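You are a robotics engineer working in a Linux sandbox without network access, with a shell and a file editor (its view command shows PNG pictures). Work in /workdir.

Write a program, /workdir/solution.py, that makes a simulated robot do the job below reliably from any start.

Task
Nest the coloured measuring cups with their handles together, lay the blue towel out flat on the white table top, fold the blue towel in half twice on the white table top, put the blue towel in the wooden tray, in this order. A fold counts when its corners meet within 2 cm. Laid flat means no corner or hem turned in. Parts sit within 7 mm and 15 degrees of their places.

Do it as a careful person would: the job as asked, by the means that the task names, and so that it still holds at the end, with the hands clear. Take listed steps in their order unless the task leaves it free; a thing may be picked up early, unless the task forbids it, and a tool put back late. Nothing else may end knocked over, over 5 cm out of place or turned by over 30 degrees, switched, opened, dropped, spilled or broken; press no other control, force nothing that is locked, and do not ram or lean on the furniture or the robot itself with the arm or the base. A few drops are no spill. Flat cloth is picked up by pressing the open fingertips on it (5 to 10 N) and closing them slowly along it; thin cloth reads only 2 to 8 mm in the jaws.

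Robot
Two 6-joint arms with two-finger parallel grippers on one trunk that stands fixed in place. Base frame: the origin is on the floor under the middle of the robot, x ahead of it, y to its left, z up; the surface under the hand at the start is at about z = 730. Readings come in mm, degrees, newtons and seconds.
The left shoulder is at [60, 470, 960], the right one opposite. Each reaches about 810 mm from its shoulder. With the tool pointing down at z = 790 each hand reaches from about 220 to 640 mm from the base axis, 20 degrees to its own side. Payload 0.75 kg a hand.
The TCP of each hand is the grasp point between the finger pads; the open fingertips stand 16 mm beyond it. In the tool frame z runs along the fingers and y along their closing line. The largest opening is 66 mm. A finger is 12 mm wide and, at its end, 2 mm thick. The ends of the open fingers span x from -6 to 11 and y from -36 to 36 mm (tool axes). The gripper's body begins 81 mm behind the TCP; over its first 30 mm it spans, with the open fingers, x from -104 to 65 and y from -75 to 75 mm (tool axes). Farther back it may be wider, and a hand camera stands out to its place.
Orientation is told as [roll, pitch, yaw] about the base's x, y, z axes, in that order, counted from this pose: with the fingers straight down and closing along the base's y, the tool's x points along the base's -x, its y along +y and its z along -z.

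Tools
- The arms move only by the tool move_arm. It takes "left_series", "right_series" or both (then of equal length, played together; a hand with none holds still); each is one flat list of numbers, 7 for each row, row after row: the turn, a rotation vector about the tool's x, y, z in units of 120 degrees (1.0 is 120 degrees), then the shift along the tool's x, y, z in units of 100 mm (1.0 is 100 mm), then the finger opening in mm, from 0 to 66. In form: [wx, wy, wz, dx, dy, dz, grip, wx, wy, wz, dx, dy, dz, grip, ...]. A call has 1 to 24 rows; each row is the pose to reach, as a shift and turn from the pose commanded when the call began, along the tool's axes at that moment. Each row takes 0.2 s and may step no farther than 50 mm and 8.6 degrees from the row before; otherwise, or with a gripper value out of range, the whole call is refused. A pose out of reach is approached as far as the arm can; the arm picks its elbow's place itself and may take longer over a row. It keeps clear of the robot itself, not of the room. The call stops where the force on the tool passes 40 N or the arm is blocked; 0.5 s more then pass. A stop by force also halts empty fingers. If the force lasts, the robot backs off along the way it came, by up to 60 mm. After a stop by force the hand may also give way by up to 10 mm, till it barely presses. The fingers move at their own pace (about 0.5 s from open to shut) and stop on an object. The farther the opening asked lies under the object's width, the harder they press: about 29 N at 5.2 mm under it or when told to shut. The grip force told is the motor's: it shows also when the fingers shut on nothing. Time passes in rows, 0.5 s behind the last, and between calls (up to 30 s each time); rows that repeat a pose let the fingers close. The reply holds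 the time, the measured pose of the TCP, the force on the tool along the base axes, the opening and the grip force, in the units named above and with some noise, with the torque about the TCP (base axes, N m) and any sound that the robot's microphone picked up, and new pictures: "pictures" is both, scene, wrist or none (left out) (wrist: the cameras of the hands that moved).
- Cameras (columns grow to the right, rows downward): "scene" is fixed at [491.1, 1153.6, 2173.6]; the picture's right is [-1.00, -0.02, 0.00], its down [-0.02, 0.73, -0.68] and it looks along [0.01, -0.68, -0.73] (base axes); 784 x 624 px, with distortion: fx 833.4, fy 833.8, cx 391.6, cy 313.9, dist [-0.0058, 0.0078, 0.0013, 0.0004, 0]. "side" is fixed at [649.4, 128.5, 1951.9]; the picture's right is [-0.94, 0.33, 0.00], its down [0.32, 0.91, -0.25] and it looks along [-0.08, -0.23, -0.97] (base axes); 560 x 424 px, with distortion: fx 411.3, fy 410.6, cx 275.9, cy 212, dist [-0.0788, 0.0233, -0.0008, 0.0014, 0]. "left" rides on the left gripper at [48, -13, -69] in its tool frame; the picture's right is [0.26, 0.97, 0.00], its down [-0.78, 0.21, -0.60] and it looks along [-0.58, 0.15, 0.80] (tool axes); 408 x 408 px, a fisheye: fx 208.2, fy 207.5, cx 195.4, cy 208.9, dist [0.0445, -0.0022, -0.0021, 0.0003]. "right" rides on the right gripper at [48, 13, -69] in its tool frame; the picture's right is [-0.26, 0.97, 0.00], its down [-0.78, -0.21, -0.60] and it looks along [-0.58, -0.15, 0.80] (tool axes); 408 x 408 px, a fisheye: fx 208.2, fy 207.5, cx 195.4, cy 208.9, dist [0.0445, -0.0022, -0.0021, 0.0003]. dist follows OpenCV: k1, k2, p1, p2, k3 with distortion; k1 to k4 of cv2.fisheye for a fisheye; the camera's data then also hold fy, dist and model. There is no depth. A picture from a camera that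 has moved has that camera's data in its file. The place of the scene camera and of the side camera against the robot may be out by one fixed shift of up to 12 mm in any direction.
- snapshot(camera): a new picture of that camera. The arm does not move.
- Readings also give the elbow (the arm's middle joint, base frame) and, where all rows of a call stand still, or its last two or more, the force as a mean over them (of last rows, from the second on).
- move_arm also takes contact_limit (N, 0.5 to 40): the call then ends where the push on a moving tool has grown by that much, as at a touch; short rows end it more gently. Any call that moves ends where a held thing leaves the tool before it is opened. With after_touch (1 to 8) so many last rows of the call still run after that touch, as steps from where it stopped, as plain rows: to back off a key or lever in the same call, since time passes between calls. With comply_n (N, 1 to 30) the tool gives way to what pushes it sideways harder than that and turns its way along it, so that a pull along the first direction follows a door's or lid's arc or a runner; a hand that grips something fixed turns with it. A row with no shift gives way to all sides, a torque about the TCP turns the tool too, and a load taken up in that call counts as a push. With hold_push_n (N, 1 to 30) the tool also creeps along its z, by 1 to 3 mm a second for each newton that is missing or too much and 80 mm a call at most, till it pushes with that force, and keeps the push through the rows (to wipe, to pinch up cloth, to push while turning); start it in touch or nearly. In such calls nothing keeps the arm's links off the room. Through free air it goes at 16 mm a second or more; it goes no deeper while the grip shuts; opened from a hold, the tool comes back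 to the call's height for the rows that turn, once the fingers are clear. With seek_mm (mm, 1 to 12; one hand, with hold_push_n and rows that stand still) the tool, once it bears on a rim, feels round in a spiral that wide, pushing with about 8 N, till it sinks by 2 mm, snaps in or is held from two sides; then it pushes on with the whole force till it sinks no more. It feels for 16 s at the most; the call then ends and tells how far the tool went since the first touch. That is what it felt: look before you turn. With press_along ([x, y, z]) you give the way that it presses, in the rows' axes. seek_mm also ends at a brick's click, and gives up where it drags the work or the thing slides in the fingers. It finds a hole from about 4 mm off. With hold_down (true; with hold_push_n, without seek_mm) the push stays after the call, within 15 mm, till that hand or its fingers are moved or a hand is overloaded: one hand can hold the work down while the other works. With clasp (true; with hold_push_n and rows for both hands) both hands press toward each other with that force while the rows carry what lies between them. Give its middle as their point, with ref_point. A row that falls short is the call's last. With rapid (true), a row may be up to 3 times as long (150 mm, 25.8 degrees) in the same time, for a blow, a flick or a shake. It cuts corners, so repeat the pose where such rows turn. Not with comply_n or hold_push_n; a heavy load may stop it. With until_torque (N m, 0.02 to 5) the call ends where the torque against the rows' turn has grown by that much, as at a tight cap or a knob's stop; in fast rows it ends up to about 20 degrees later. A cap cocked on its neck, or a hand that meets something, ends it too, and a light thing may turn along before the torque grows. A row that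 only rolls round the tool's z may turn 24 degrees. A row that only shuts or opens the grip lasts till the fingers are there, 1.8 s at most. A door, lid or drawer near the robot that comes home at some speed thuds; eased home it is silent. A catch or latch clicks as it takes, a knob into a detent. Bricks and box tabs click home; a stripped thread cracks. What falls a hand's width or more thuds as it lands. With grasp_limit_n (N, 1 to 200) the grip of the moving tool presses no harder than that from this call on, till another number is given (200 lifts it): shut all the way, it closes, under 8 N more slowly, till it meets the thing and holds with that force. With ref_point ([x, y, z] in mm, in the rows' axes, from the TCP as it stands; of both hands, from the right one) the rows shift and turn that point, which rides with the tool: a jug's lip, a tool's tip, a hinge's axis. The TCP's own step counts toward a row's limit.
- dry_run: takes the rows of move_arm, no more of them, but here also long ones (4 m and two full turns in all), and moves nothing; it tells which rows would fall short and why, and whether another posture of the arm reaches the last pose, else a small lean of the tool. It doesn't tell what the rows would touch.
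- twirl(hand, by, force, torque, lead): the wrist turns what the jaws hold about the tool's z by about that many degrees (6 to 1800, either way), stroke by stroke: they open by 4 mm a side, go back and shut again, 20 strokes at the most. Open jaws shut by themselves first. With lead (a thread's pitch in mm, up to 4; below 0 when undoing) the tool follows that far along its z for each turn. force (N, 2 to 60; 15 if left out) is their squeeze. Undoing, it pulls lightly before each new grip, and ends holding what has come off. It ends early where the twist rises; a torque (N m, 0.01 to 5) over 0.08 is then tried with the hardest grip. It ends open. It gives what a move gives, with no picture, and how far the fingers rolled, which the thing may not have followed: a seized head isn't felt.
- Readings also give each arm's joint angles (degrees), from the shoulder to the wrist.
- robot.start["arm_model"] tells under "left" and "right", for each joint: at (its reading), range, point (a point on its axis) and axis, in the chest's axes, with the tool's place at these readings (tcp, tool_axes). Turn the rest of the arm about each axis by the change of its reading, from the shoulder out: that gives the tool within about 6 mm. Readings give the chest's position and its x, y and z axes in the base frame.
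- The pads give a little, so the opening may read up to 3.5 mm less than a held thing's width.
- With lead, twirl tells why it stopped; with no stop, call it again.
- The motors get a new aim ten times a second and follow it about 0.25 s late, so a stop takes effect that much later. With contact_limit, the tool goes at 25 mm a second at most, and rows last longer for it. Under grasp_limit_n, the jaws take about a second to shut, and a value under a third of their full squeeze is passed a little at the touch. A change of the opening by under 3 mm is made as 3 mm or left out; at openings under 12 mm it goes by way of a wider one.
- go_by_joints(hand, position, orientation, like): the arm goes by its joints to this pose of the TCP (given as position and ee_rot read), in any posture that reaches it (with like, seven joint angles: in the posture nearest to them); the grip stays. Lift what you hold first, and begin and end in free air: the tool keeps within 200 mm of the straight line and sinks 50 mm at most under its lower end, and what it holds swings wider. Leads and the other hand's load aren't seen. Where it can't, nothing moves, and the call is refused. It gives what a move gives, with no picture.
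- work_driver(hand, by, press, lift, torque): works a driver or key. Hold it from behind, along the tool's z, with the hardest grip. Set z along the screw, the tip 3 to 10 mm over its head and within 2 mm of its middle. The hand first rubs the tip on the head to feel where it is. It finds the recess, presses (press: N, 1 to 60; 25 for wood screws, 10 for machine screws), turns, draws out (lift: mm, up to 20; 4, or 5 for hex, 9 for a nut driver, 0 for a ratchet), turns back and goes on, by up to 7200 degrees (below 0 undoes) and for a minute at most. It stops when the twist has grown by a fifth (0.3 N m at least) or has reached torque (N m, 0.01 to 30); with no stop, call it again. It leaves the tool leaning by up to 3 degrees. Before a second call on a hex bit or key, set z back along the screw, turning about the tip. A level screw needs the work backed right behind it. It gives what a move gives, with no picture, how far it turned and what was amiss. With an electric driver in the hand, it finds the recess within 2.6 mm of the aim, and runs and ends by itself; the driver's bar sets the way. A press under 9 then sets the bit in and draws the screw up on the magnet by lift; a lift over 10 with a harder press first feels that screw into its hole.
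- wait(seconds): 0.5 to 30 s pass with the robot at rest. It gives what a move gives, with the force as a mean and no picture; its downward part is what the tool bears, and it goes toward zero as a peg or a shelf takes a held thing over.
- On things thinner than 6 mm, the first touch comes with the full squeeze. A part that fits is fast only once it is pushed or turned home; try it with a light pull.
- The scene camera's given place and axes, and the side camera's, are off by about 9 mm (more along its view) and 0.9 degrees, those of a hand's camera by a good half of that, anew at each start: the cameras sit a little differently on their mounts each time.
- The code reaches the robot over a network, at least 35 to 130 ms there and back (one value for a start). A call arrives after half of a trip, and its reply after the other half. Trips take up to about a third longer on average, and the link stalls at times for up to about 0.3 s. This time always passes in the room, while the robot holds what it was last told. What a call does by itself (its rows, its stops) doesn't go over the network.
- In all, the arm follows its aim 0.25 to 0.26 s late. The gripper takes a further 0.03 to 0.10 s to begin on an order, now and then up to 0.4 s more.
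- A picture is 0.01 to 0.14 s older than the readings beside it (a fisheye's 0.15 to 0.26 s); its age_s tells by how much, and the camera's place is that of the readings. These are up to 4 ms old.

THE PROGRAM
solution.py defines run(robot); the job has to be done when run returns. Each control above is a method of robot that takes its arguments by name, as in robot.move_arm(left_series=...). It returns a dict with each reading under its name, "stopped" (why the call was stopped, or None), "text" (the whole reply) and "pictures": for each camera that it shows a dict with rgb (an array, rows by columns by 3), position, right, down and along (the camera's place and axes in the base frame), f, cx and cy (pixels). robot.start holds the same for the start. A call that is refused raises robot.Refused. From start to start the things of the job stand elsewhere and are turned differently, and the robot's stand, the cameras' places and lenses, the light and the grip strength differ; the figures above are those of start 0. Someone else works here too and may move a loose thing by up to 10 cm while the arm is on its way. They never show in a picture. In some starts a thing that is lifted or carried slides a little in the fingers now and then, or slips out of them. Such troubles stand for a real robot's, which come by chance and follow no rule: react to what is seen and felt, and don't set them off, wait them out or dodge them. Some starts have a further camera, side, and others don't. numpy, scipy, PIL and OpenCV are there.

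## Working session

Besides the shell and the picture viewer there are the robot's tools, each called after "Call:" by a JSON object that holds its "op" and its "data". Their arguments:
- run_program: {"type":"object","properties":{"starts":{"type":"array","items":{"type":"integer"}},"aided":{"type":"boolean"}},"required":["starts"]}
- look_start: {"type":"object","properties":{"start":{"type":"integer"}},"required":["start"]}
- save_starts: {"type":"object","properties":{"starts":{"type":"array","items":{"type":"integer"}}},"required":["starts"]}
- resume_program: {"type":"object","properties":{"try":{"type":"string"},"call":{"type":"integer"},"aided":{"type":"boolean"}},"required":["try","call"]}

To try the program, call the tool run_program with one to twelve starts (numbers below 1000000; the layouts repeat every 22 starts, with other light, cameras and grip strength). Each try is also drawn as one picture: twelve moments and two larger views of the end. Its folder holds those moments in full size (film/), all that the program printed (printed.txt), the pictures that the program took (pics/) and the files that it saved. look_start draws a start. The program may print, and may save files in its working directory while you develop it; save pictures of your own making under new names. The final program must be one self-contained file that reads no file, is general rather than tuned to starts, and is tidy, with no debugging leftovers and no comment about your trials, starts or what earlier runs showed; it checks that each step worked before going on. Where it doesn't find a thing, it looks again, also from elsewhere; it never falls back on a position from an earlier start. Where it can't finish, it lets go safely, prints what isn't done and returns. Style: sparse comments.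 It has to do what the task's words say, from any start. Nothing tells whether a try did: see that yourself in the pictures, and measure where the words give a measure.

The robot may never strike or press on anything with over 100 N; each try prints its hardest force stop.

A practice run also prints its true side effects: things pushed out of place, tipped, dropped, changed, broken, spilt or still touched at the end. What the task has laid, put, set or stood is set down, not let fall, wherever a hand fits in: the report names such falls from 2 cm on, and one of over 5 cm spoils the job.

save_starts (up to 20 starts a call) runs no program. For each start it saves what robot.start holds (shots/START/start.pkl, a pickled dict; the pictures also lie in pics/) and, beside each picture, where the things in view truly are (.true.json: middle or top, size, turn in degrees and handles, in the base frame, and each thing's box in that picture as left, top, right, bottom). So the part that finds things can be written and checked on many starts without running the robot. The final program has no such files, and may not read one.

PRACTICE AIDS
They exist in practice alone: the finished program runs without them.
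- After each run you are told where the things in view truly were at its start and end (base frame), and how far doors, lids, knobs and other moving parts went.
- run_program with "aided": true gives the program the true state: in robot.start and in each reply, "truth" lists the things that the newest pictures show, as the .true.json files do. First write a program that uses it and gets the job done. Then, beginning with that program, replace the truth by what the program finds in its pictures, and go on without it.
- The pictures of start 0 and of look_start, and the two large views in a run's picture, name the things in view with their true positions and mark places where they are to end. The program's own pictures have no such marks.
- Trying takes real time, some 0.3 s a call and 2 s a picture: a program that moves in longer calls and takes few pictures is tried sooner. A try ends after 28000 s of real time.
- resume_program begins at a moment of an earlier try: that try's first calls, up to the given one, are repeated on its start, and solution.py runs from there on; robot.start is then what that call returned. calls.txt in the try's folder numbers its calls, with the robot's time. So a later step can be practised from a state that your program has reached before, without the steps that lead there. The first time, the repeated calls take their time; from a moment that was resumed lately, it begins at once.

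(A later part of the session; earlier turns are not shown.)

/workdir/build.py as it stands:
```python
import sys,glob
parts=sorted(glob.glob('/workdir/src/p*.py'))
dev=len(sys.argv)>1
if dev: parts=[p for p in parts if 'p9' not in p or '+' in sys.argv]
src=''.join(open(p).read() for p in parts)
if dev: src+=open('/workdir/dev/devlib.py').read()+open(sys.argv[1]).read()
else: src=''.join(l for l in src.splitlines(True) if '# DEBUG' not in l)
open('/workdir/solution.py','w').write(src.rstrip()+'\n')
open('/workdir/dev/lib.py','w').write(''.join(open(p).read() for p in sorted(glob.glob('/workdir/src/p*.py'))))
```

```bash
cd /workdir && wc -l src/*.py dev/*.py build.py && cat src/p1_geom.py src/p2_arm.py
```

```text
   151 src/p1_geom.py
   233 src/p2_arm.py
   308 src/p3_sight.py
   342 src/p4_cups.py
   184 src/p5_cloth.py
    93 src/p6_hands.py
   377 src/p7_towel.py
    30 dev/base0.py
    38 dev/cam0.py
    87 dev/cup0.py
    76 dev/devlib.py
    34 dev/e1.py
    18 dev/e10.py
    14 dev/e11.py
    23 dev/e12.py
    17 dev/e13.py
    19 dev/e14.py
    26 dev/e15.py
    18 dev/e16.py
    17 dev/e17.py
    17 dev/e18.py
    21 dev/e19.py
     8 dev/e2.py
    34 dev/e3.py
    26 dev/e4.py
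    13 dev/e5.py
    18 dev/e6.py
    19 dev/e7.py
    16 dev/e8.py
    13 dev/e9.py
    80 dev/exp_base.py
     9 dev/full.py
    28 dev/kin0.py
  1688 dev/lib.py
    16 dev/mont.py
   189 dev/oldlib.py
     9 build.py
  4309 total
"""Nest the measuring cups, spread the towel, fold it twice and put it in the tray.

Lengths are in mm, angles in degrees, poses are 4x4 matrices in the base frame.
"""
import math
import re

import cv2
import numpy as np
from scipy.ndimage import binary_fill_holes, maximum_filter1d
from scipy.spatial.transform import Rotation

TABLE = 730.0
UP = np.array([0.0, 0.0, 1.0])
DOWN = np.diag([-1.0, 1.0, -1.0])
TIP = 14.5
OPEN = 66.0


class Trouble(Exception):
    """A step did not work out."""


# ---------------------------------------------------------------- geometry

def pose(p=(0, 0, 0), R=None):
    T = np.eye(4)
    T[:3, 3] = p
    if R is not None:
        T[:3, :3] = R
    return T


def turn(vector):
    return cv2.Rodrigues(np.radians(np.asarray(vector, float)))[0]


def turn_of(R):
    return Rotation.from_matrix(R).as_rotvec(degrees=True)


def nudge(x):
    return pose(x[:3], turn(x[3:]))


def inv(T):
    return pose(-T[:3, :3].T @ T[:3, 3], T[:3, :3].T)


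def carry(T, points):
    return np.asarray(points, float) @ T[:3, :3].T + T[:3, 3]


def shifted(T, by):
    return pose(by) @ T


def blend(A, B, s):
    R = A[:3, :3] @ turn(s * turn_of(A[:3, :3].T @ B[:3, :3]))
    return pose(A[:3, 3] + s * (B[:3, 3] - A[:3, 3]), R)


def gap(A, B):
    return norm(A[:3, 3] - B[:3, 3]), norm(turn_of(A[:3, :3].T @ B[:3, :3]))


def norm(v):
    return np.linalg.norm(v, axis=-1)


def unit(v):
    v = np.asarray(v, float)
    return v / (norm(v)[..., None] + 1e-12)


def heading(angle):
    return np.array([math.cos(math.radians(angle)), math.sin(math.radians(angle)), 0.0])


def bearing(v):
    return math.degrees(math.atan2(v[1], v[0]))


def wrap(angle):
    return (angle + 180) % 360 - 180


def at(xy, z):
    return np.array([xy[0], xy[1], z], float)


def hand_pose(p, yaw, lean=0.0, toward=None):
    """Fingers down, camera looking toward yaw; the fingertips lean toward the given bearing."""
    axis = heading((yaw if toward is None else toward) - 90)
    return pose(p, turn(axis * lean) @ turn(UP * yaw) @ DOWN)


def sample(image, uv):
    uv = np.asarray(uv, np.float32)
    return cv2.remap(image, uv[..., 0], uv[..., 1], cv2.INTER_LINEAR)


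class View:
    """A picture with its lens and the pose of its camera."""

    def __init__(self, picture):
        self.rgb = np.asarray(picture["rgb"])
        axes = np.array([picture["right"], picture["down"], picture["along"]], float).T
        self.pose = pose(picture["position"], Rotation.from_matrix(axes).as_matrix())
        self.focal = np.array([picture["f"], picture.get("fy", picture["f"])])
        self.centre = np.array([picture["cx"], picture["cy"]])
        self.dist = np.array(picture.get("dist", [0] * 5), float)
        self.fisheye = picture.get("model") == "fisheye"

    def pixels(self, X):
        """Pixels of points given in the camera's frame."""
        k = self.dist
        if self.fisheye:
            r = np.hypot(X[..., 0], X[..., 1]) + 1e-9
            t = np.minimum(np.arctan2(r, X[..., 2]), 1.6)
            t2 = t * t
            xy = X[..., :2] * (t * (1 + t2 * (k[0] + t2 * (k[1] + t2 * (k[2] + t2 * k[3])))) / r)[..., None]
        else:
            z = np.maximum(X[..., 2], 1e-3)
            x, y = X[..., 0] / z, X[..., 1] / z
            r2 = np.minimum(x * x + y * y, 1.5)
            g = 1 + r2 * (k[0] + r2 * (k[1] + r2 * k[4]))
            xy = np.stack([x * g + 2 * k[2] * x * y + k[3] * (r2 + 2 * x * x),
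                           y * g + 2 * k[3] * x * y + k[2] * (r2 + 2 * y * y)], -1)
        return xy * self.focal + self.centre

    def project(self, points):
        return self.pixels(carry(inv(self.pose), points))

    def rays(self, uv):
        xy = (np.asarray(uv, float).reshape(-1, 2) - self.centre) / self.focal
        if self.fisheye:
            k, seen = self.dist, norm(xy) + 1e-9
            t = seen
            for _ in range(8):
                t = seen / (1 + t**2 * (k[0] + t**2 * (k[1] + t**2 * (k[2] + t**2 * k[3]))))
            d = np.c_[xy * (np.sin(t) / seen)[:, None], np.cos(t)]
        else:
            xy = cv2.undistortPoints(xy[:, None], np.eye(3), self.dist)[:, 0]
            d = unit(np.c_[xy, np.ones(len(xy))])
        return d @ self.pose[:3, :3].T

    def on_plane(self, uv, z):
        d, eye = self.rays(uv), self.pose[:3, 3]
        return eye + d * ((z - eye[2]) / np.minimum(d[:, 2], -1e-3))[:, None]


# ---------------------------------------------------------------- arms

JOINTS = [0, 1, 3, 4, 5, 6]
STIFFNESS = np.array([3700.0, 3700.0, 4500.0, 2000.0, 2000.0, 1000.0])  # N mm per degree


class Arm:
    """Kinematics of one arm. errors holds those of its joint readings, camera mount and base, six each."""

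    def __init__(self, name, start):
        model, chest = start["arm_model"][name], np.array(start["chest position"], float).round()
        self.name = name
        self.zero = np.array(model["at"])[JOINTS]
        self.points = np.array(model["point"])[JOINTS] + chest
        self.axes = unit(np.array(model["axis"])[JOINTS])
        self.limits = np.array(model["range"])[JOINTS]
        self.home = pose(model["tcp"] + chest, Rotation.from_matrix(np.array(model["tool_axes"]).T).as_matrix())
        self.shoulder = self.points[1]
        self.errors = np.zeros(18)
        self.blur = 0.0
        self.read(start)
        self.mount = inv(self.forward(self.q)) @ View(start["pictures"][name]).pose
        self.goal = self.q.copy()
        self.aim = None
        self.way = np.zeros(6)
        self.grip = OPEN

    def forward(self, q, jacobian=False):
        R, t, axes, points = np.eye(3), np.zeros(3), [], []
        for axis, point, angle in zip(self.axes, self.points, q - self.zero):
            axes.append(R @ axis)
            points.append(R @ point + t)
            R = R @ turn(axis * angle)
            t = points[-1] - R @ point
        T = pose(t, R) @ self.home
        if not jacobian:
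            return T
        axes = np.array(axes)
        return T, np.vstack([np.radians(np.cross(axes, T[:3, 3] - points).T), axes.T])

    def miss(self, q, target):
        T, J = self.forward(q, True)
        return np.r_[target[:3, 3] - T[:3, 3], turn_of(target[:3, :3] @ T[:3, :3].T)], J

    def solve(self, target, q=None):
        """Joint readings at which the tool truly has this pose; None if out of reach."""
        q = (self.goal if q is None else q) + self.errors[:6]
        target = inv(self.base(self.errors)) @ target
        for _ in range(40):
            e, J = self.miss(q, target)
            if np.abs(e).max() < 0.01:
                q = q - self.errors[:6]
                return q if self.room(q) > 0 else None
            step = np.linalg.solve(J.T @ J + 1e-3 * np.eye(6), J.T @ e)
            q = q + step * min(1, 15 / np.abs(step).max())
        return None

    def seed(self, target):
        """Joint angles near those of a usual posture for this pose."""
        azimuth = bearing(target[:3, 3] - self.shoulder)
        roll = wrap(bearing(-target[:3, 0]) - azimuth)
        side = np.sign(self.axes[0, 2])
        return np.array([side * azimuth, 30, 80, 0, 70, -side * roll])

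    def room(self, q):
        """Least distance to a joint's limit or to the stretched elbow."""
        spare = np.minimum(q - self.limits[:, 0], self.limits[:, 1] - q) - 1
        return min(spare.min(), q[2] + self.errors[2] - 24)

    def read(self, reply):
        told = np.array(reply[self.name + "_joint angles"])[JOINTS]
        R = Rotation.from_euler("xyz", reply[self.name + "_ee_rot"], degrees=True).as_matrix() @ DOWN
        e, J = self.miss(told, pose(reply[self.name + "_position"], R))
        self.q = told + np.linalg.solve(J.T @ J + 2 * np.eye(6), J.T @ e)
        self.width, self.squeeze = reply[self.name + "_width"], reply[self.name + "_grasp_force"]
        self.force = np.array(reply.get(self.name + "_mean force", reply[self.name + "_ft_force"]))

    def base(self, errors):
        return pose(self.shoulder) @ nudge(errors[12:]) @ pose(-self.shoulder)

    def tool(self, q=None):
        return self.base(self.errors) @ self.forward((self.q if q is None else q) + self.errors[:6])

    def wanted(self):
        return self.tool(self.goal)

    def holds(self):
        return self.grip == 0 and self.width > 0.8

    def camera(self, q, errors=None):
        errors = self.errors if errors is None else errors
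        return self.base(errors) @ self.forward(q + errors[:6]) @ self.mount @ nudge(errors[6:12])

    def lag(self, q, way):
        """How far each joint stays off its aim when it moves the given way (-1 to 1)."""
        T = self.forward(q)
        reach = norm((T[:3, 3] - 200 * T[:3, 2] - self.shoulder)[:2])
        rising = np.array([-0.15, 0.35, -0.1, -0.13, -0.25, -0.2])
        falling = np.array([0.15, 0.0052 * reach, 0.85, 0.13, 0.25, 0.2])
        return (rising + falling) / 2 + way * (rising - falling) / 2

    def aims(self, goals, push=0.0):
        """Joint aims that make the soft joints follow these goals, pressing down with push newtons."""
        aims = []
        for q in goals:
            step = q - self.goal
            self.way = np.where(np.abs(step) > 0.02, np.sign(step), self.way)
            self.goal = q
            torque = -push * np.degrees(self.forward(q, True)[1][2])
            aims.append(q - self.lag(q, self.way) + torque / STIFFNESS)
        return aims


class Rig:
    """Moves the arms in the true frame and takes their pictures."""

    def __init__(self, robot):
        self.robot = robot
        self.left, self.right = self.arms = [Arm(name, robot.start) for name in ("left", "right")]
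        self.stopped = None

    def note(self, reply):
        for arm in self.arms:
            arm.read(reply)
        self.stopped = reply["stopped"] or ("out of reach" if "out of reach" in reply["text"] else None)

    def command(self, arm, aim):
        """Goes by the joints; unlike rows, this does not depend on what was commanded before."""
        T = arm.forward(aim)
        angles = Rotation.from_matrix(T[:3, :3] @ DOWN).as_euler("xyz", degrees=True)
        try:
            self.note(self.robot.go_by_joints(hand=arm.name, position=T[:3, 3].tolist(), orientation=angles.tolist(),
                                              like=np.insert(aim, 2, 0).tolist()))
        except self.robot.Refused as refusal:
            self.stopped = str(refusal)
        arm.aim = arm.q.copy() if self.stopped else aim

    def jump(self, arm, q):
        self.command(arm, arm.aims([q])[0])
        self.check_stop([arm])

    def check_stop(self, arms):
        """After a stop the arms are told to stay where they are."""
        reason = self.stopped
        if reason:
            for arm in arms:
                arm.goal, arm.way = arm.q.copy(), np.zeros(6)
                self.command(arm, arm.aims([arm.goal])[0])
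            raise Trouble(f"move stopped: {reason}")

    def send(self, aims, grips=None, landed=False):
        """Plays joint aims, given per arm as lists of equal length, with an opening for each.

        Cloth that buckles between fingers on the table counts as lost now and then; landed plays on through that.
        """
        arms, rows = list(aims), []
        last = {arm: arm.aim for arm in arms}
        for k in range(len(aims[arms[0]])):
            steps = [gap(arm.forward(last[arm]), arm.forward(aims[arm][k])) for arm in arms]
            parts = max(1, *(math.ceil(max(d / 46, a / 8)) for d, a in steps))
            for s in np.arange(1, parts + 1) / parts:
                rows.append({arm: (last[arm] + s * (aims[arm][k] - last[arm]),
                                   grips[arm][k] if grips and arm in grips else arm.grip) for arm in arms})
            last = {arm: aims[arm][k] for arm in arms}
        while rows:
            series, played = {}, 24
            for arm in arms:
                origin, numbers = inv(arm.forward(arm.aim)), []
                for row in rows[:played]:
                    arm.aim, arm.grip = row[arm]
                    T = origin @ arm.forward(arm.aim)
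                    numbers += [*turn_of(T[:3, :3]) / 120, *T[:3, 3] / 100, arm.grip]
                series[arm.name + "_series"] = [float(x) for x in numbers]
            self.note(self.robot.move_arm(**series))
            lost = landed and re.search(r"row (\d+).*left the tool", self.stopped or "")
            if lost:
                played = int(lost[1])
                for arm in arms:
                    self.command(arm, rows[played - 1][arm][0])
            else:
                self.check_stop(arms)
            rows = rows[played:]

    def follow(self, paths, step=35.0, swing=7.0):
        """Takes each arm along straight lines through its list of poses, all arms in step."""
        goals = {arm: [arm.goal] for arm in paths}
        last = {arm: arm.wanted() for arm in paths}
        for targets in zip(*paths.values()):
            targets = dict(zip(paths, targets))
            gaps = [gap(last[arm], T) for arm, T in targets.items()]
            count = max(1, *(math.ceil(max(d / step, a / swing)) for d, a in gaps))
            for arm, T in targets.items():
                for s in np.arange(1, count + 1) / count:
                    q = arm.solve(blend(last[arm], T, s), goals[arm][-1])
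                    if q is None:
                        raise Trouble(f"the {arm.name} hand cannot reach {T[:3, 3].round()}")
                    goals[arm].append(q)
            last = targets
        self.send({arm: arm.aims(qs[1:]) for arm, qs in goals.items()})

    def move(self, arm, *targets, **pace):
        self.follow({arm: targets}, **pace)

    def travel(self, goals):
        """Takes each arm to its joint angles along a straight line in joint space."""
        count = 1
        for arm, q in goals.items():
            poses = [arm.forward(arm.goal + s * (q - arm.goal)) for s in np.linspace(0, 1, 9)]
            d, a = np.max([gap(A, B) for A, B in zip(poses, poses[1:])], 0) * 8
            count = max(count, math.ceil(d / 42), math.ceil(a / 7.5))
        shares = np.arange(1, count + 1) / count
        self.send({arm: arm.aims([arm.goal + s * (q - arm.goal) for s in shares]) for arm, q in goals.items()})

    def lower(self, arm, target, heights, step=4.0):
        """Descends to these heights over target, each stage making up for the sideways error of the last."""
        offset = np.zeros(3)
        for height in heights:
            self.move(arm, shifted(target, UP * height + offset), step=step)
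            offset[:2] -= (0.7 * (arm.tool() - target)[:2, 3]).clip(-2, 2)

    def fingers(self, arms, opening, step=OPEN):
        rows = max(1, int(min(abs(arm.grip - opening) for arm in arms) / step))
        grips = {arm: np.linspace(arm.grip, opening, rows + 1)[1:] for arm in arms}
        self.send({arm: [arm.aim] * rows for arm in arms}, grips)

    def look(self, *arms):
        """Pictures from the hands at rest, with their cameras' true poses."""
        self.note(self.robot.wait(seconds=0.5))
        views = [View(self.robot.snapshot(camera=arm.name)["pictures"][arm.name]) for arm in arms]
        for view, arm in zip(views, arms):
            view.arm, view.q, view.opening, view.pose = arm, arm.q.copy(), arm.width, arm.camera(arm.q)
        return [balance(view) for view in views]
```

```bash
cd /workdir && cat src/p6_hands.py src/p5_cloth.py
```

```text
# ---------------------------------------------------------------- handling cloth

PINCH = 50.0
PRESS = 7.0
HAND = np.vstack([finger_points(PINCH, -1), finger_points(PINCH, 1),
                  [[x, y, -58] for x in (35, 68) for y in (-32, 0, 32)],
                  [[x, y, -81] for x in np.linspace(-104, 65, 6) for y in np.linspace(-75, 75, 5)]])


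def fingertips(point, yaw, lean=0.0, toward=None):
    """The tool's pose that has the ends of its fingers at point."""
    return hand_pose(point + UP * 6 * abs(math.sin(math.radians(lean))), yaw, lean, toward) @ pose((-PAD, 0, -TIP))


def tip_of(T):
    return carry(T, (PAD, 0, TIP))


def tilted(T, angle, toward):
    """Turns the tool about its fingertips so that they point more toward the given bearing."""
    return pose(tip_of(T), turn(angle * heading(toward - 90))) @ pose(-tip_of(T)) @ T


def outstretched(arm, T):
    """Leans the tool away from the shoulder as far as the reach demands."""
    toward = bearing(tip_of(T) - arm.shoulder)
    for angle in range(0, 112, 2):
        if strain(arm, tilted(T, angle, toward)) < 563:
            break
    return tilted(T, angle, toward)


def scooping(pin, inward, yaw, opening):
    """One fingertip on the folded towel at pin, the other on the table outside its corner."""
    opening = max(opening, 6)
    roll = min(24, math.degrees(math.asin(min(1, 6 / opening))))
    between = -math.cos(math.radians(roll)) * heading(inward) + math.sin(math.radians(roll)) * UP
    return tilted(fingertips(pin + between * opening / 2, yaw), roll, inward)


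def stroke(rig, paths, openings, push):
    """Presses the fingertips down while they slide through the poses and the openings."""
    aims, grips = {}, {}
    for arm, path in paths.items():
        goals = [arm.goal]
        for T in path:
            goals.append(arm.solve(T, goals[-1]))
            if goals[-1] is None:
                raise Trouble(f"the {arm.name} hand cannot reach {T[:3, 3].round()}")
        arm.way = np.zeros(6)
        aims[arm] = arm.aims(goals[:1], push / 2) + arm.aims(goals[:1] * 2 + goals[1:], push)
        grips[arm] = np.r_[[arm.grip] * 3, openings]
    rig.send(aims, grips, landed=True)


def steps(start, end):
    """Openings from start to end, in steps that the gripper makes properly."""
    return np.linspace(start, end, int(abs(end - start) / 4.9) + 1)[1:]


def rub(rig, slides, opening, push=PRESS):
    """Opens or shuts the fingers along the cloth while each hand slides by the given amount."""
    openings = steps(next(iter(slides)).grip, opening)
    shares = np.arange(1, len(openings) + 1) / len(openings)
    stroke(rig, {arm: [shifted(arm.wanted(), by * s) for s in shares] for arm, by in slides.items()}, openings, push)


def alight(rig, poses, opening):
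    """Comes down from above until the fingertips just touch."""
    for arm in poses:
        arm.grip = opening
    bring(rig, {arm: shifted(T, UP * 80) for arm, T in poses.items()})
    rig.follow({arm: [shifted(T, UP * h) for h in (45, 28, 16, 11, 7, 4, 2)] for arm, T in poses.items()})


def bring(rig, poses):
    goals = {arm: reach_for(arm, T) for arm, T in poses.items()}
    if any(q is None for q in goals.values()):
        raise Trouble("a place is out of reach")
    rig.travel(goals)


def rise(rig, arms, height=70.0):
    rig.follow({arm: [shifted(arm.wanted(), UP * h) for h in (8, 25, height)] for arm in arms})


def sweep(rig, stations, step=20.0):
    """Takes the hands through a list of stations, each a pose per arm, and checks that they still hold."""
    rig.follow({arm: [station[arm] for station in stations] for arm in stations[0]}, step=step)
    if not all(arm.holds() for arm in stations[0]):
        raise Trouble("the towel slipped")


# ---------------------------------------------------------------- seeing the towel and the tray

LENGTH, WIDTH = 430.0, 292.0
TRAY = 290.0, 230.0, 30.0
TRAY_FLOOR = 6.0
MAP = np.stack(np.meshgrid(np.arange(130, 800, CELL), np.arange(-740, 360, CELL), [TABLE]), -1)[:, :, 0]


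def disc(radius):
    return cv2.getStructuringElement(cv2.MORPH_ELLIPSE, (2 * round(radius / CELL) + 1,) * 2)


def on_map(image, points):
    return sample(image, (np.asarray(points)[..., :2] - MAP[0, 0, :2]) / CELL)


def finger_points(opening, side):
    """Points on the edges of one finger, in the tool's frame."""
    s = np.linspace(0, 1, 12)[:, None, None]
    tip = np.array([[-6, 0, 15], [11, 0, 15], [-6, 3, 15], [11, 3, 15]])
    root = np.array([[-22, 0, -62], [22, 0, -62], [-22, 44, -62], [22, 44, -62]])
    return (tip + s * (root - tip) + [0, opening / 2, 0]).reshape(-1, 3) * [1, side, 1]


def unblocked(view):
    """From 0 on the fingers, the lens's rim and other dark things to 1 well clear of them."""
    free = np.uint8(~cv2.morphologyEx(np.uint8(view.dark), cv2.MORPH_OPEN, np.ones((5, 5))).astype(bool))
    for side in (-1, 1):
        uv = view.pixels(carry(inv(view.arm.mount), finger_points(view.opening, side)))
        cv2.fillConvexPoly(free, cv2.convexHull(np.int32(uv)), 0)
    free[[0, -1]] = free[:, [0, -1]] = 0
    return ((cv2.distanceTransform(free, cv2.DIST_L2, 3) - 5) / 12).clip(0, 1)


def blueness(view):
    r, g, b = cv2.split(view.image)
    return np.minimum(b - r, 3.5 * np.minimum(g - r, b - g)) / (b + r + 0.1)


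def woodness(view):
    return np.float32((view.hue > 14) & (view.hue < 48) & (view.saturation > 0.27))


def mosaic(views, measure, level):
    """Lays a measure of the pictures out on MAP, favouring near views. Also tells which cells were seen."""
    points = MAP + UP * (level - TABLE)
    total = weight = 0
    for view in views:
        uv = view.project(points)
        share = sample(unblocked(view), uv) * np.float32(300 / norm(points - view.pose[:3, 3])) ** 8
        total, weight = total + share * sample(measure(view), uv), weight + share
    return total / (weight + 1e-9), weight > 1e-4


def largest_patch(mask):
    count, labels, stats, _ = cv2.connectedComponentsWithStats(np.uint8(mask))
    if count < 2:
        return np.zeros(mask.shape, np.uint8)
    return np.uint8(binary_fill_holes(labels == 1 + stats[1:, cv2.CC_STAT_AREA].argmax()))


def outline_of(mask):
    """The mask's edge as points CELL apart, anticlockwise from above."""
    contour = max(cv2.findContours(mask, cv2.RETR_EXTERNAL, cv2.CHAIN_APPROX_NONE)[0], key=len)[::-1, 0]
    points = MAP[contour[:, 1], contour[:, 0]]
    points = (points + np.roll(points, 1, 0) + np.roll(points, -1, 0)) / 3
    run = np.r_[0, norm(np.diff(points, axis=0)).cumsum()]
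    return np.stack([np.interp(np.arange(0, run[-1], CELL), run, p) for p in points.T], 1)


def line_through(points):
    """A point and a direction, running from the first of the points to the last."""
    dx, dy, x, y = cv2.fitLine(np.float32(points[:, :2]), cv2.DIST_HUBER, 2, 0.01, 0.01)[:, 0]
    along = np.array([dx, dy, 0.0])
    return np.array([x, y, TABLE]), along * (1 if along @ (points[-1] - points[0]) > 0 else -1)


def crossing(first, second):
    (p, u), (q, v) = first, second
    return p + u * np.cross(q - p, v)[2] / (np.cross(u, v)[2] + 1e-9)


class Corner:
    """A place where the outline turns; blunt is how much of its apex is missing."""

    def __init__(self, points):
        middle = len(points) // 2
        before, after = line_through(points[:middle - 5]), line_through(points[middle + 6:])
        self.angle = 180 - (bearing(after[1]) - bearing(before[1]) + 90) % 360 + 90
        self.inward = bearing(after[1]) + self.angle / 2
        self.apex = crossing(before, after) if self.angle > 20 else points[middle]
        self.blunt = norm(points - self.apex).min()
        self.tip = self.apex + heading(self.inward) * max(0, self.blunt - 5)
        self.square = abs(self.angle - 90) < 16 and self.blunt < 8


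class Chart:
    """The towel as seen from above."""

    def __init__(self, views, level=TABLE + 1):
        self.shade, seen = mosaic(views, blueness, level)
        strongest = cv2.dilate(self.shade, disc(7))
        blue = (self.shade > 0.07) & (self.shade > 0.4 * strongest) & (cv2.dilate(strongest, disc(20)) > 0.22)
        self.mask = largest_patch(cv2.morphologyEx(np.uint8(blue), cv2.MORPH_CLOSE, disc(24)))
        self.area = self.mask.sum() * CELL**2
        self.found = self.area > 2500
        self.corners, self.whole = [], False
        if not self.found:
            return
        self.middle = MAP[self.mask > 0].mean(0)
        self.outline = points = outline_of(self.mask)
        unseen = on_map(cv2.dilate(np.uint8(~seen), disc(12)), points[None])[0] > 0
        self.whole = not unseen.any()
        back, on = unit(points - np.roll(points, 20, 0)), unit(np.roll(points, -20, 0) - points)
        turning = np.degrees(np.arctan2(np.cross(back, on)[:, 2], (back * on).sum(1)))
        for k in np.flatnonzero((turning > 42) & (turning == maximum_filter1d(turning, 41, mode="wrap"))):
            near = np.arange(k - 28, k + 29) % len(points)
            if not unseen[near[15:-15]].any():
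                self.corners.append(Corner(points[near]))

    def hem(self, start, end):
        """From 0 to 1, how well the checks to the left of this line run along it."""
        along = unit(end - start)
        s, t = np.meshgrid(np.arange(30, norm(end - start) - 30, CELL), np.arange(8, 62, CELL))
        points = start + s[..., None] * along + t[..., None] * np.cross(UP, along)
        strip, cloth = on_map(self.shade, points), on_map(self.mask, points)
        size = 27, 27
        level = cv2.blur(strip, size)
        stripes = sum(cv2.blur((cv2.blur(strip, way) - level) ** 2, size) for way in ((27, 1), (1, 27)))
        return float((cloth * stripes / (cv2.blur((strip - level) ** 2, size) + 1e-4)).mean())

    def rectangle(self):
        """The four corners of straight lines fitted to the outline, and how far the outline strays from these."""
        box = np.array([at(p, TABLE) for p in cv2.boxPoints(cv2.minAreaRect(np.float32(self.outline[:, :2])))])
        box = box if np.cross(box[1] - box[0], box[2] - box[1])[2] > 0 else box[::-1]
        points = self.outline
        for _ in range(2):
            ways = unit(np.roll(box, -1, 0) - box)
            depths = np.cross(ways, points[:, None] - box)[..., 2]
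            sides = [points[depths.argmin(1) == k] for k in range(4)]
            if min(map(len, sides)) < 10:
                return box, math.inf
            lines = [line_through(side[(side @ way).argsort()]) for side, way in zip(sides, ways)]
            box = np.array([crossing(lines[k - 1], lines[k]) for k in range(4)])
        return box, float(np.abs(depths.min(1)).max())

    def measures(self, across, along):
        """Tells whether the towel is a clean rectangle of about this size, along being its extent from left to right."""
        if not self.whole:
            return False
        box, stray = self.rectangle()
        box = np.roll(box, -(box[:, 1] - box[:, 0]).argmax(), 0)
        sides = norm(np.roll(box, -1, 0) - box)
        print('   box', sides, round(stray, 1), [round(self.hem(box[k - 1], box[k]), 2) for k in range(4)] if stray < 99 else '')  # DEBUG
        self.box = box
        return stray < 9 and np.abs(sides - [along, across] * 2).max() < 11


def find_tray(views):
    """The tray's pose, with x along it, or None."""
    wood, seen = mosaic(views, woodness, TABLE + TRAY[2])
    wood = np.float32(np.where(seen, wood, 0.5))
    x, y = np.meshgrid(*[np.arange(-200, 201, CELL)] * 2)
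    best = 0.7, None
    for yaw in range(-90, 90, 3):
        along, across = heading(yaw), heading(yaw + 90)
        outside = np.maximum(np.abs(x * along[0] + y * along[1]) - TRAY[0] / 2, np.abs(x * across[0] + y * across[1]) - TRAY[1] / 2)
        inner, rim, ring = outside < -20, (outside >= -20) & (outside < 0), (outside >= 0) & (outside < 16)
        scores = cv2.filter2D(wood, -1, np.float32(0.2 * inner / inner.sum() + 0.8 * rim / rim.sum() - ring / ring.sum()))
        cell = np.unravel_index(scores.argmax(), scores.shape)
        if scores[cell] > best[0]:
            best = scores[cell], standing(*MAP[cell][:2], yaw, TABLE + TRAY_FLOOR)
    print('   tray', round(float(best[0]), 2), None if best[1] is None else (best[1][:2, 3], round(yaw_of(best[1]))))  # DEBUG
    return best[1]


def near_edge(views):
    """The x from which on the table is there."""
    top, _ = mosaic(views, lambda view: np.float32((view.saturation < 0.2) | (blueness(view) > 0.07)), TABLE)
    rows = np.abs(MAP[:, 0, 1] + 100) < 200
    gaps = MAP[0, (top[rows].mean(0) < 0.7) & (MAP[0, :, 0] < 330), 0]
    return gaps.max(initial=MAP[0, 0, 0])
```

```bash
cd /workdir && cat src/p7_towel.py
```

```text
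# ---------------------------------------------------------------- spreading, folding and stowing the towel

class Fold:
    """A fold made by pinching both ends of its crease, lifting, and laying the doubled towel down again."""

    def __init__(self, opening, push, turning, laying):
        self.opening, self.push, self.turning, self.laying = opening, push, turning, laying


# Stations: distance from the place of the crease, height, roll of the hands.
FOLDS = [Fold(50, 7.0, (190, 230, 10), [(275, 225, 15), (255, 202, 15), (215, 190, 15), (185, 173, 15),
                                        (140, 140, 20), (70, 70, 25), (20, 10, 28)]),
         Fold(66, 3.5, (150, 155, 10), [(205, 150, 15), (185, 126, 15), (145, 113, 15), (115, 96, 18),
                                        (70, 62, 25), (20, 12, 28)])]
CREASE = np.array([335.0, -76.0, TABLE])
SIZES = [(WIDTH - 3, LENGTH), (LENGTH / 2 - 3, WIDTH), (WIDTH / 2, LENGTH / 2 - 3)]


class Towel:
    def __init__(self, rig, cups):
        self.rig, self.cups = rig, cups
        self.sides = {rig.left: 1, rig.right: -1}
        self.tray = self.heights = self.near = None
        self.middle = -90.0
        self.laid = []

    # What is where

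    def look_at_tray(self):
        """Finds the tray and notes how high things stand on the table. Returns the pictures."""
        rig, arm, views = self.rig, self.rig.right, []
        arm.grip = OPEN
        place = at((450, -470), 0) if self.tray is None else self.tray[:3, 3]
        for aside in ((0, -5), (90, 50), (-90, 50), (0, 150)):
            bring(rig, {arm: outstretched(arm, fingertips(at(place[:2] + aside, TABLE + 270), 90))})
            views += rig.look(arm)
            self.tray = find_tray(views)
            if self.tray is not None and norm((self.tray[:3, 3] - place)[:2]) < 45 + 100 * (len(views) > 1):
                break
        if self.tray is None:
            raise Trouble("the tray is not to be seen")
        outside = (np.abs(carry(inv(self.tray), MAP)[..., :2]) - np.array(TRAY[:2]) / 2).max(-1)
        self.heights = np.float32(np.where(outside > 0, 0, np.where(outside > -12, TRAY[2], TRAY_FLOOR)))
        for cup in self.cups:
            for point, radius in zip(*cup.footprint()):
                self.heights[norm((MAP - point)[..., :2]) < radius] = cup.foot + cup.height - TABLE
        lane = self.heights[:, np.abs(MAP[0, :, 0] - 520) < 30].any(1)
        ys = MAP[:, 0, 1]
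        self.middle = (ys[lane & (ys < -90)].max(initial=-400) + ys[lane & (ys > -90)].min(initial=220)) / 2
        return views

    def scan(self):
        rig, views = self.rig, []
        for x, aside in ((335, 150), (490, 170)):
            for arm in rig.arms:
                arm.grip = OPEN
            bring(rig, {arm: outstretched(arm, fingertips(np.array([x, self.middle + 15 + side * aside, TABLE + 235]), -10 * side))
                        for arm, side in self.sides.items()})
            views += rig.look(*rig.arms)
        self.near = near_edge(views) if self.near is None else self.near
        return Chart(views)

    def touches(self, T):
        points = carry(T, HAND)
        heights = on_map(cv2.dilate(self.heights, disc(7)), points[None])[0]
        return ((heights > TRAY_FLOOR) & (points[:, 2] < TABLE + heights + 8)).any()

    def pinch_pose(self, arm, point, yaw, slack=20, flips=(0,)):
        """The easiest pose for a pinch at point whose ridge runs about along yaw, or None."""
        options = []
        point = at(point, TABLE + min(TRAY_FLOOR, on_map(self.heights, point[None, None])[0, 0]))
        for twist in range(-slack, slack + 1, 10):
            for flip in flips:
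                for lean in (0, 10, -10, 20, -20, 28, -28, 35, -35):
                    T = fingertips(point, yaw + twist + flip, lean)
                    if strain(arm, T) < 578 and (T[:3, 3] - 200 * T[:3, 2])[0] > 185:
                        options.append((abs(lean) + abs(twist) + 0.1 * flip + 0.6 * max(0, strain(arm, T) - 550), T))
        for _, T in sorted(options, key=lambda option: option[0]):
            qs = [reach_for(arm, shifted(T, UP * h)) for h in (0, 80)]
            if all(q is not None and arm.room(q) > 2 and q[4] > 12 for q in qs) and not self.touches(T):
                return T
        return None

    @staticmethod
    def bite(chart, corner):
        """The point nearest to the corner at which both fingertips are on the cloth."""
        inward = heading(corner.inward)
        across = np.cross(UP, inward) * (PINCH / 2 + 3)
        for inset in range(26 if corner.blunt > 8 else 34, 60, 3):
            point = corner.tip + inward * inset
            if on_map(chart.mask, np.array([[point - across, point + across]])).all():
                break
        return point

    def pinch(self, poses, slides=None):
        alight(self.rig, poses, PINCH)
        rub(self.rig, slides or {arm: 0 * UP for arm in poses}, 0)
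        rise(self.rig, poses)
        print('   pinched', [(arm.name, tip_of(poses[arm]).round(), arm.width) for arm in poses])  # DEBUG
        if not all(arm.holds() for arm in poses):
            raise Trouble("a pinch missed the towel")

    def let_go(self):
        """Lays down whatever the hands still hold and lifts them clear."""
        rig = self.rig
        empty = [arm for arm in rig.arms if not arm.holds() and arm.wanted()[2, 3] < TABLE + 110]
        if empty:
            rig.fingers(empty, PINCH)
            rig.follow({arm: [outstretched(arm, shifted(arm.wanted(), UP * h)) for h in (20, 100)] for arm in empty})
        holding = [arm for arm in rig.arms if arm.holds()]
        if not holding:
            return
        if len(holding) == 1:
            park(rig, rig.left if holding[0] is rig.right else rig.right)
        paths = {}
        for arm in holding:
            tip = tip_of(arm.wanted())
            spot = at(tip[:2].clip((320, self.middle - 180), (560, self.middle + 180)), TABLE)
            heights = max(70, (tip[2] - TABLE) / 2), 70, 18
            paths[arm] = [outstretched(arm, fingertips(spot + UP * h, bearing(arm.wanted()[:3, 1]) - 90)) for h in heights]
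        rig.follow(paths, step=25)
        rig.fingers(holding, PINCH)
        rig.follow({arm: [path[1], outstretched(arm, shifted(path[1], UP * 60))] for arm, path in paths.items()})

    # Spreading

    def trail(self, chart):
        """Hangs the towel from the right hand and draws it out, so that its lowest corner trails behind."""
        rig, arm = self.rig, self.rig.right
        spots = [(self.bite(chart, corner), corner.inward) for corner in sorted(chart.corners, key=lambda c: -c.tip[1])]
        inside = MAP[cv2.erode(chart.mask, disc(20)) > 0][::60]
        spots += [(point, 45) for point in inside[norm(inside - arm.shoulder).argsort()]]
        grasp = next((T for T in (self.pinch_pose(arm, *spot, slack=60) for spot in spots) if T is not None), None)
        if grasp is None:
            return self.fetch(spots)
        park(rig, rig.left)
        self.pinch({arm: grasp})
        bring(rig, {arm: outstretched(arm, fingertips(np.array([380, -120, TABLE + 300]), 20, 20, 50))})
        stations = [((360, 90, 535), 60, 80), ((358, 70, 490), 65, 74), ((355, -20, 415), 75, 62),
                    ((350, -210, 265), 90, 42), ((340, -400, 110), 90, 25)]
        stations = [{arm: fingertips(np.array(point) + UP * TABLE, yaw, lean)} for point, yaw, lean in stations]
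        sweep(rig, stations[:1], 30)
        rig.note(rig.robot.wait(seconds=1.0))
        sweep(rig, stations[1:])
        return None

    def fetch(self, spots):
        """Draws a towel that the right hand cannot reach to the middle."""
        arm = self.rig.left
        grasp = next((T for T in (self.pinch_pose(arm, *spot, slack=90) for spot in spots) if T is not None), None)
        if grasp is None:
            raise Trouble("the towel is out of reach")
        self.pinch({arm: grasp})
        sweep(self.rig, [{arm: outstretched(arm, fingertips(np.array([380, -60, TABLE + h]), -45))} for h in (250, 120)])

    def double_over(self, chart):
        """Lays the towel out doubled along a diagonal, which bares all four corners."""
        rig, left, right = self.rig, self.rig.left, self.rig.right
        self.trail(chart)
        if not right.holds():
            return self.let_go()
        left.grip = OPEN
        bring(rig, {left: outstretched(left, fingertips(np.array([370, 50, TABLE + 220]), 0))})
        chart = Chart(rig.look(left))
        self.last = chart  # DEBUG
        corner = max(chart.corners, key=lambda c: c.tip[1], default=None)
        if corner is None:
            raise Trouble("the towel's lowest corner is not to be seen")
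        point = self.bite(chart, corner)
        span = norm(point - tip_of(right.tool())) + 20
        grasp = self.pinch_pose(left, point, corner.inward, slack=40)
        print('   trailed', corner.tip, round(corner.angle), round(corner.blunt), round(corner.inward), 'span', round(span))  # DEBUG
        if span < 405 or grasp is None:
            return self.let_go()
        self.pinch({left: grasp})
        width = min(span - 10, 440)

        def pair(x, height):
            return {arm: outstretched(arm, fingertips(np.array([x, self.middle + side * width / 2, TABLE + height]), -90 * side, 10))
                    for arm, side in self.sides.items()}

        start = self.near + 10 if self.near > 245 else 255
        sweep(rig, [pair(330, 240), pair(start, 290)], 25)
        sweep(rig, [pair(start + x, height) for x, height in ((7, 235), (35, 215), (145, 118), (255, 22))])
        rig.fingers(rig.arms, PINCH)
        rig.follow({arm: [pair(start + 260, height)[arm] for height in (45, 120)] for arm in rig.arms})
        return None

    def hems(self, chart):
        """Pairs of corners joined by a long hem that lies on top, the left one first, with the side the cloth is on."""
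        found = []
        for a in chart.corners:
            for b in chart.corners:
                if 335 < norm(b.tip - a.tip) < 455 and abs((b.tip - a.tip)[1]) > 200:
                    score, beyond = chart.hem(a.tip, b.tip), b.tip[1] < a.tip[1]
                    print('   hem', a.tip[:2], b.tip[:2], round(score, 2), a.square, b.square)  # DEBUG
                    if score > 0.5:
                        found.append((score, (a, b) if beyond else (b, a), beyond))
        return found

    def site(self):
        """The middle of the place for the flat towel, and the bearing of its short sides."""
        free = cv2.distanceTransform(np.uint8(self.heights == 0), cv2.DIST_L2, 5) * CELL
        s, t = np.meshgrid(np.linspace(-WIDTH / 2, WIDTH / 2 + 60, 12), [-LENGTH / 2, LENGTH / 2])
        best = -math.inf, None
        for angle in (-12, -8, -4, 0):
            d, n = heading(angle), heading(angle + 90)
            for x in range(410, 461, 10):
                for y in range(-120, -29, 5):
                    middle = np.array([x, y, TABLE])
                    sides = middle + s[..., None] * d + t[..., None] * n
                    reach = max(strain(arm, fingertips(middle - side * 126 * d, angle, 35)) for arm, side in self.sides.items())
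                    margins = np.array([on_map(free, sides).min(), sides[..., 0].min() - self.near + 15, 590 - reach])
                    best = max(best, (-np.exp(-margins / 10).sum(), (middle, angle)), key=lambda option: option[0])
        return best[1]

    def lay(self, chart, corners, away):
        """Lifts the towel by two corners and draws it down onto the table, toward the robot or away from it."""
        rig = self.rig
        hem = corners[1].tip - corners[0].tip
        poses, slides = {}, {}
        for (arm, side), corner in zip(self.sides.items(), corners):
            poses[arm] = self.pinch_pose(arm, self.bite(chart, corner), corner.inward, 30 if away else 10, (0, 180) if away else (0,))
            if poses[arm] is None:
                return False
            askew = abs(wrap(corner.inward - bearing(side * hem)))
            slides[arm] = heading(corner.inward) * min(22, askew / 2)
        self.pinch(poses, slides)
        middle, angle = self.site()
        d, n = heading(angle), heading(angle + 90)
        slack = min(max(LENGTH - norm(hem), 0), 50 if all(corner.square for corner in corners) else 10)
        width = norm(tip_of(rig.left.wanted()) - tip_of(rig.right.wanted())) + slack
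        yaws = {arm: bearing(T[:3, 1]) - 90 + wrap(angle - 90 - bearing(hem)) for arm, T in poses.items()}
        print('   lay', 'away' if away else 'final', middle, angle, round(width), yaws.values())  # DEBUG

        def pair(s, height):
            return {arm: outstretched(arm, fingertips(middle + s * d + side * width / 2 * n + UP * height, yaws[arm]))
                    for arm, side in self.sides.items()}

        self.laid.append(away)
        if away:
            sweep(rig, [pair(-60, 280), pair(-205, 335)], 30)
            sweep(rig, [pair(*station) for station in ((-205, 262), (-185, 245), (-120, 235), (0, 135), (110, 20))])
            rig.fingers(rig.arms, PINCH)
            rig.follow({arm: [pair(115, height)[arm] for height in (45, 120)] for arm in rig.arms})
        else:
            sweep(rig, [pair(-30, 200), pair(120, 305), pair(229, 310)], 30)
            sweep(rig, [pair(*station) for station in ((223, 255), (203, 242), (133, 235), (13, 135), (-92, 30), (-105, 3))])
            rub(rig, {arm: -25 * heading(yaws[arm]) for arm in rig.arms}, 55, 5)
            rise(rig, rig.arms)
        return True

    def spread(self, chart):
        """Takes one step toward a flat towel. Corners that hung free in one lay are clean for the next."""
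        if len(self.laid) < 5:
            options = []
            for score, corners, beyond in self.hems(chart):
                clean = beyond and all(corner.square for corner in corners)
                if clean and self.laid[-1:] != [False]:
                    options.append((score + 1, corners, False))
                else:
                    options.append((score + 0.2 * (not beyond), corners, not clean))
            for _, corners, away in sorted(options, key=lambda option: -option[0]):
                if self.lay(chart, corners, away):
                    return
        self.laid = []
        self.double_over(chart)

    # Folding

    def fold(self, box, fold):
        """Halves the towel; box holds its corners anticlockwise from the near left one."""
        rig = self.rig
        near, far = (box[0] + box[1]) / 2, (box[2] + box[3]) / 2
        middle, across, width = (near + far) / 2, bearing(near - far), norm(near - far) - 38
        leans = {}

        def bar(centre, height, across, roll, leans):
            return {arm: tilted(fingertips(centre + side * width / 2 * heading(across) + UP * height,
                                           across + 90 + 90 * side, side * leans[arm]), roll, across - 90)
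                    for arm, side in self.sides.items()}

        for arm in rig.arms:
            leans[arm] = next((lean for lean in range(20, 36) if strain(arm, bar(middle, 0, across, 0, {
                rig.left: lean, rig.right: lean})[arm]) < 556), 36)
        print('   fold', middle, round(across), round(width), leans.values())  # DEBUG
        alight(rig, bar(middle, 0, across, 0, leans), fold.opening)
        still = {arm: 0 * UP for arm in rig.arms}
        rub(rig, still, 0, fold.push)
        print('   shut', [(arm.width, arm.squeeze) for arm in rig.arms])  # DEBUG
        if not all(arm.holds() and arm.width < 8 for arm in rig.arms):
            rub(rig, still, fold.opening, fold.push)
            raise Trouble("the crease did not come up between the fingers")
        d, easy = heading(-8), {rig.left: 10, rig.right: 5}
        s, height, roll = fold.turning
        stations = [bar(middle, h, across, 0, leans) for h in (10, 40, height - 12)]
        stations.append(bar(CREASE + s * d, height, 125, roll, {rig.left: 25, rig.right: 15}))
        stations += [bar(CREASE + s * d, height, 82, roll, easy) for s, height, roll in fold.laying]
        stations = [{arm: outstretched(arm, T) for arm, T in station.items()} for station in stations]
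        sweep(rig, stations[:5])
        sweep(rig, stations[5:], 15)
        rig.fingers(rig.arms, 24)
        rig.follow({arm: [shifted(T, -17 * d + UP * 15), outstretched(arm, shifted(T, -28 * d + UP * 70))]
                    for arm, T in stations[-1].items()}, step=15)

    # Stowing

    def stow(self, box):
        """Takes the folded towel by the corner where its four tips meet and lays it into the tray."""
        rig, arm = self.rig, self.rig.right
        corner = box[2]
        inward = bearing(unit(box[1] - corner) + unit(box[3] - corner))
        park(rig, rig.left)
        self.look_at_tray()
        pin, yaw = corner + 40 * heading(inward), inward - 90
        alight(rig, {arm: scooping(pin, inward, yaw, 60)}, 60)
        openings = steps(60, 0)
        stroke(rig, {arm: [shifted(scooping(pin, inward, yaw, opening), UP * 2) for opening in openings]}, openings, 5)
        print('   scooped', arm.width, arm.squeeze)  # DEBUG

        def way(*stations):
            return [{arm: outstretched(arm, tilted(fingertips(point, yaw), roll, yaw + 90))} for point, yaw, roll in stations]

        d = heading(inward)
        sweep(rig, way((pin + UP * 12, yaw, 18), (pin + 15 * d + UP * 65, yaw, 8)))
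        rig.look(arm)  # DEBUG
        along = yaw_of(self.tray) + (34 if self.tray[0, 3] > 420 else 214)
        n, centre, turned = heading(along), self.tray[:3, 3], along + 11 - 90
        sweep(rig, way((pin + 60 * d + UP * 170, yaw, 0), (pin + 70 * d + UP * 265, yaw, 0),
                       (centre + 145 * n + UP * 275, turned, 0)), 25)
        sweep(rig, way(*[(centre + s * n + UP * height, turned, roll) for s, height, roll in (
            (145, 240, 0), (130, 221, 5), (95, 207, 10), (45, 172, 15), (-25, 98, 18), (-85, 22, 22))]), 15)
        pin = centre - 91 * n
        rig.move(arm, *[shifted(scooping(pin, along + 11, turned, 0), UP * h) for h in (8, 4, 2)])
        openings = steps(6, 48)
        stroke(rig, {arm: [shifted(scooping(pin, along + 11, turned, opening), UP * 2) for opening in openings]}, openings, 2)
        rise(rig, [arm])

    def stowed(self):
        """Tells whether the towel lies folded within the tray, and returns what is seen of it."""
        chart = Chart(self.look_at_tray(), TABLE + TRAY_FLOOR + 3)
        self.last = chart  # DEBUG
        if not chart.whole:
            return False, chart
        inside = np.abs(carry(inv(self.tray), chart.outline)[:, :2]).max(0) < np.array(TRAY[:2]) / 2 - 5
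        size = np.sort(cv2.minAreaRect(np.float32(chart.outline[:, :2]))[1])
        print('   stowed', inside, size, round(chart.area))  # DEBUG
        return inside.all() and np.abs(size - SIZES[2]).max() < 25, chart

    def finish(self):
        folds = None
        self.look_at_tray()
        for _ in range(24):
            try:
                chart = self.scan()
                self.last = chart  # DEBUG
                if not chart.found:
                    folds, chart = None, self.stowed()[1]
                if not chart.found:
                    raise Trouble("the towel is not to be seen")
                stages = [0] if folds is None else range(folds, min(folds + 2, 3))
                folds = next((stage for stage in stages if chart.measures(*SIZES[stage])), None)
                print('state', folds, round(chart.area / LENGTH / WIDTH, 2), self.rig.robot.t, len(self.rig.robot.log) - 1 + self.rig.robot.base, truth_of(self.rig.robot))  # DEBUG
                if folds is None:
                    self.spread(chart)
                elif folds < 2:
                    self.fold(chart.box, FOLDS[folds])
                else:
                    self.stow(chart.box)
                    if self.stowed()[0]:
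                        return
            except Trouble as trouble:
                print(trouble)
                self.let_go()
        raise Trouble("the towel is not folded in the tray")
```

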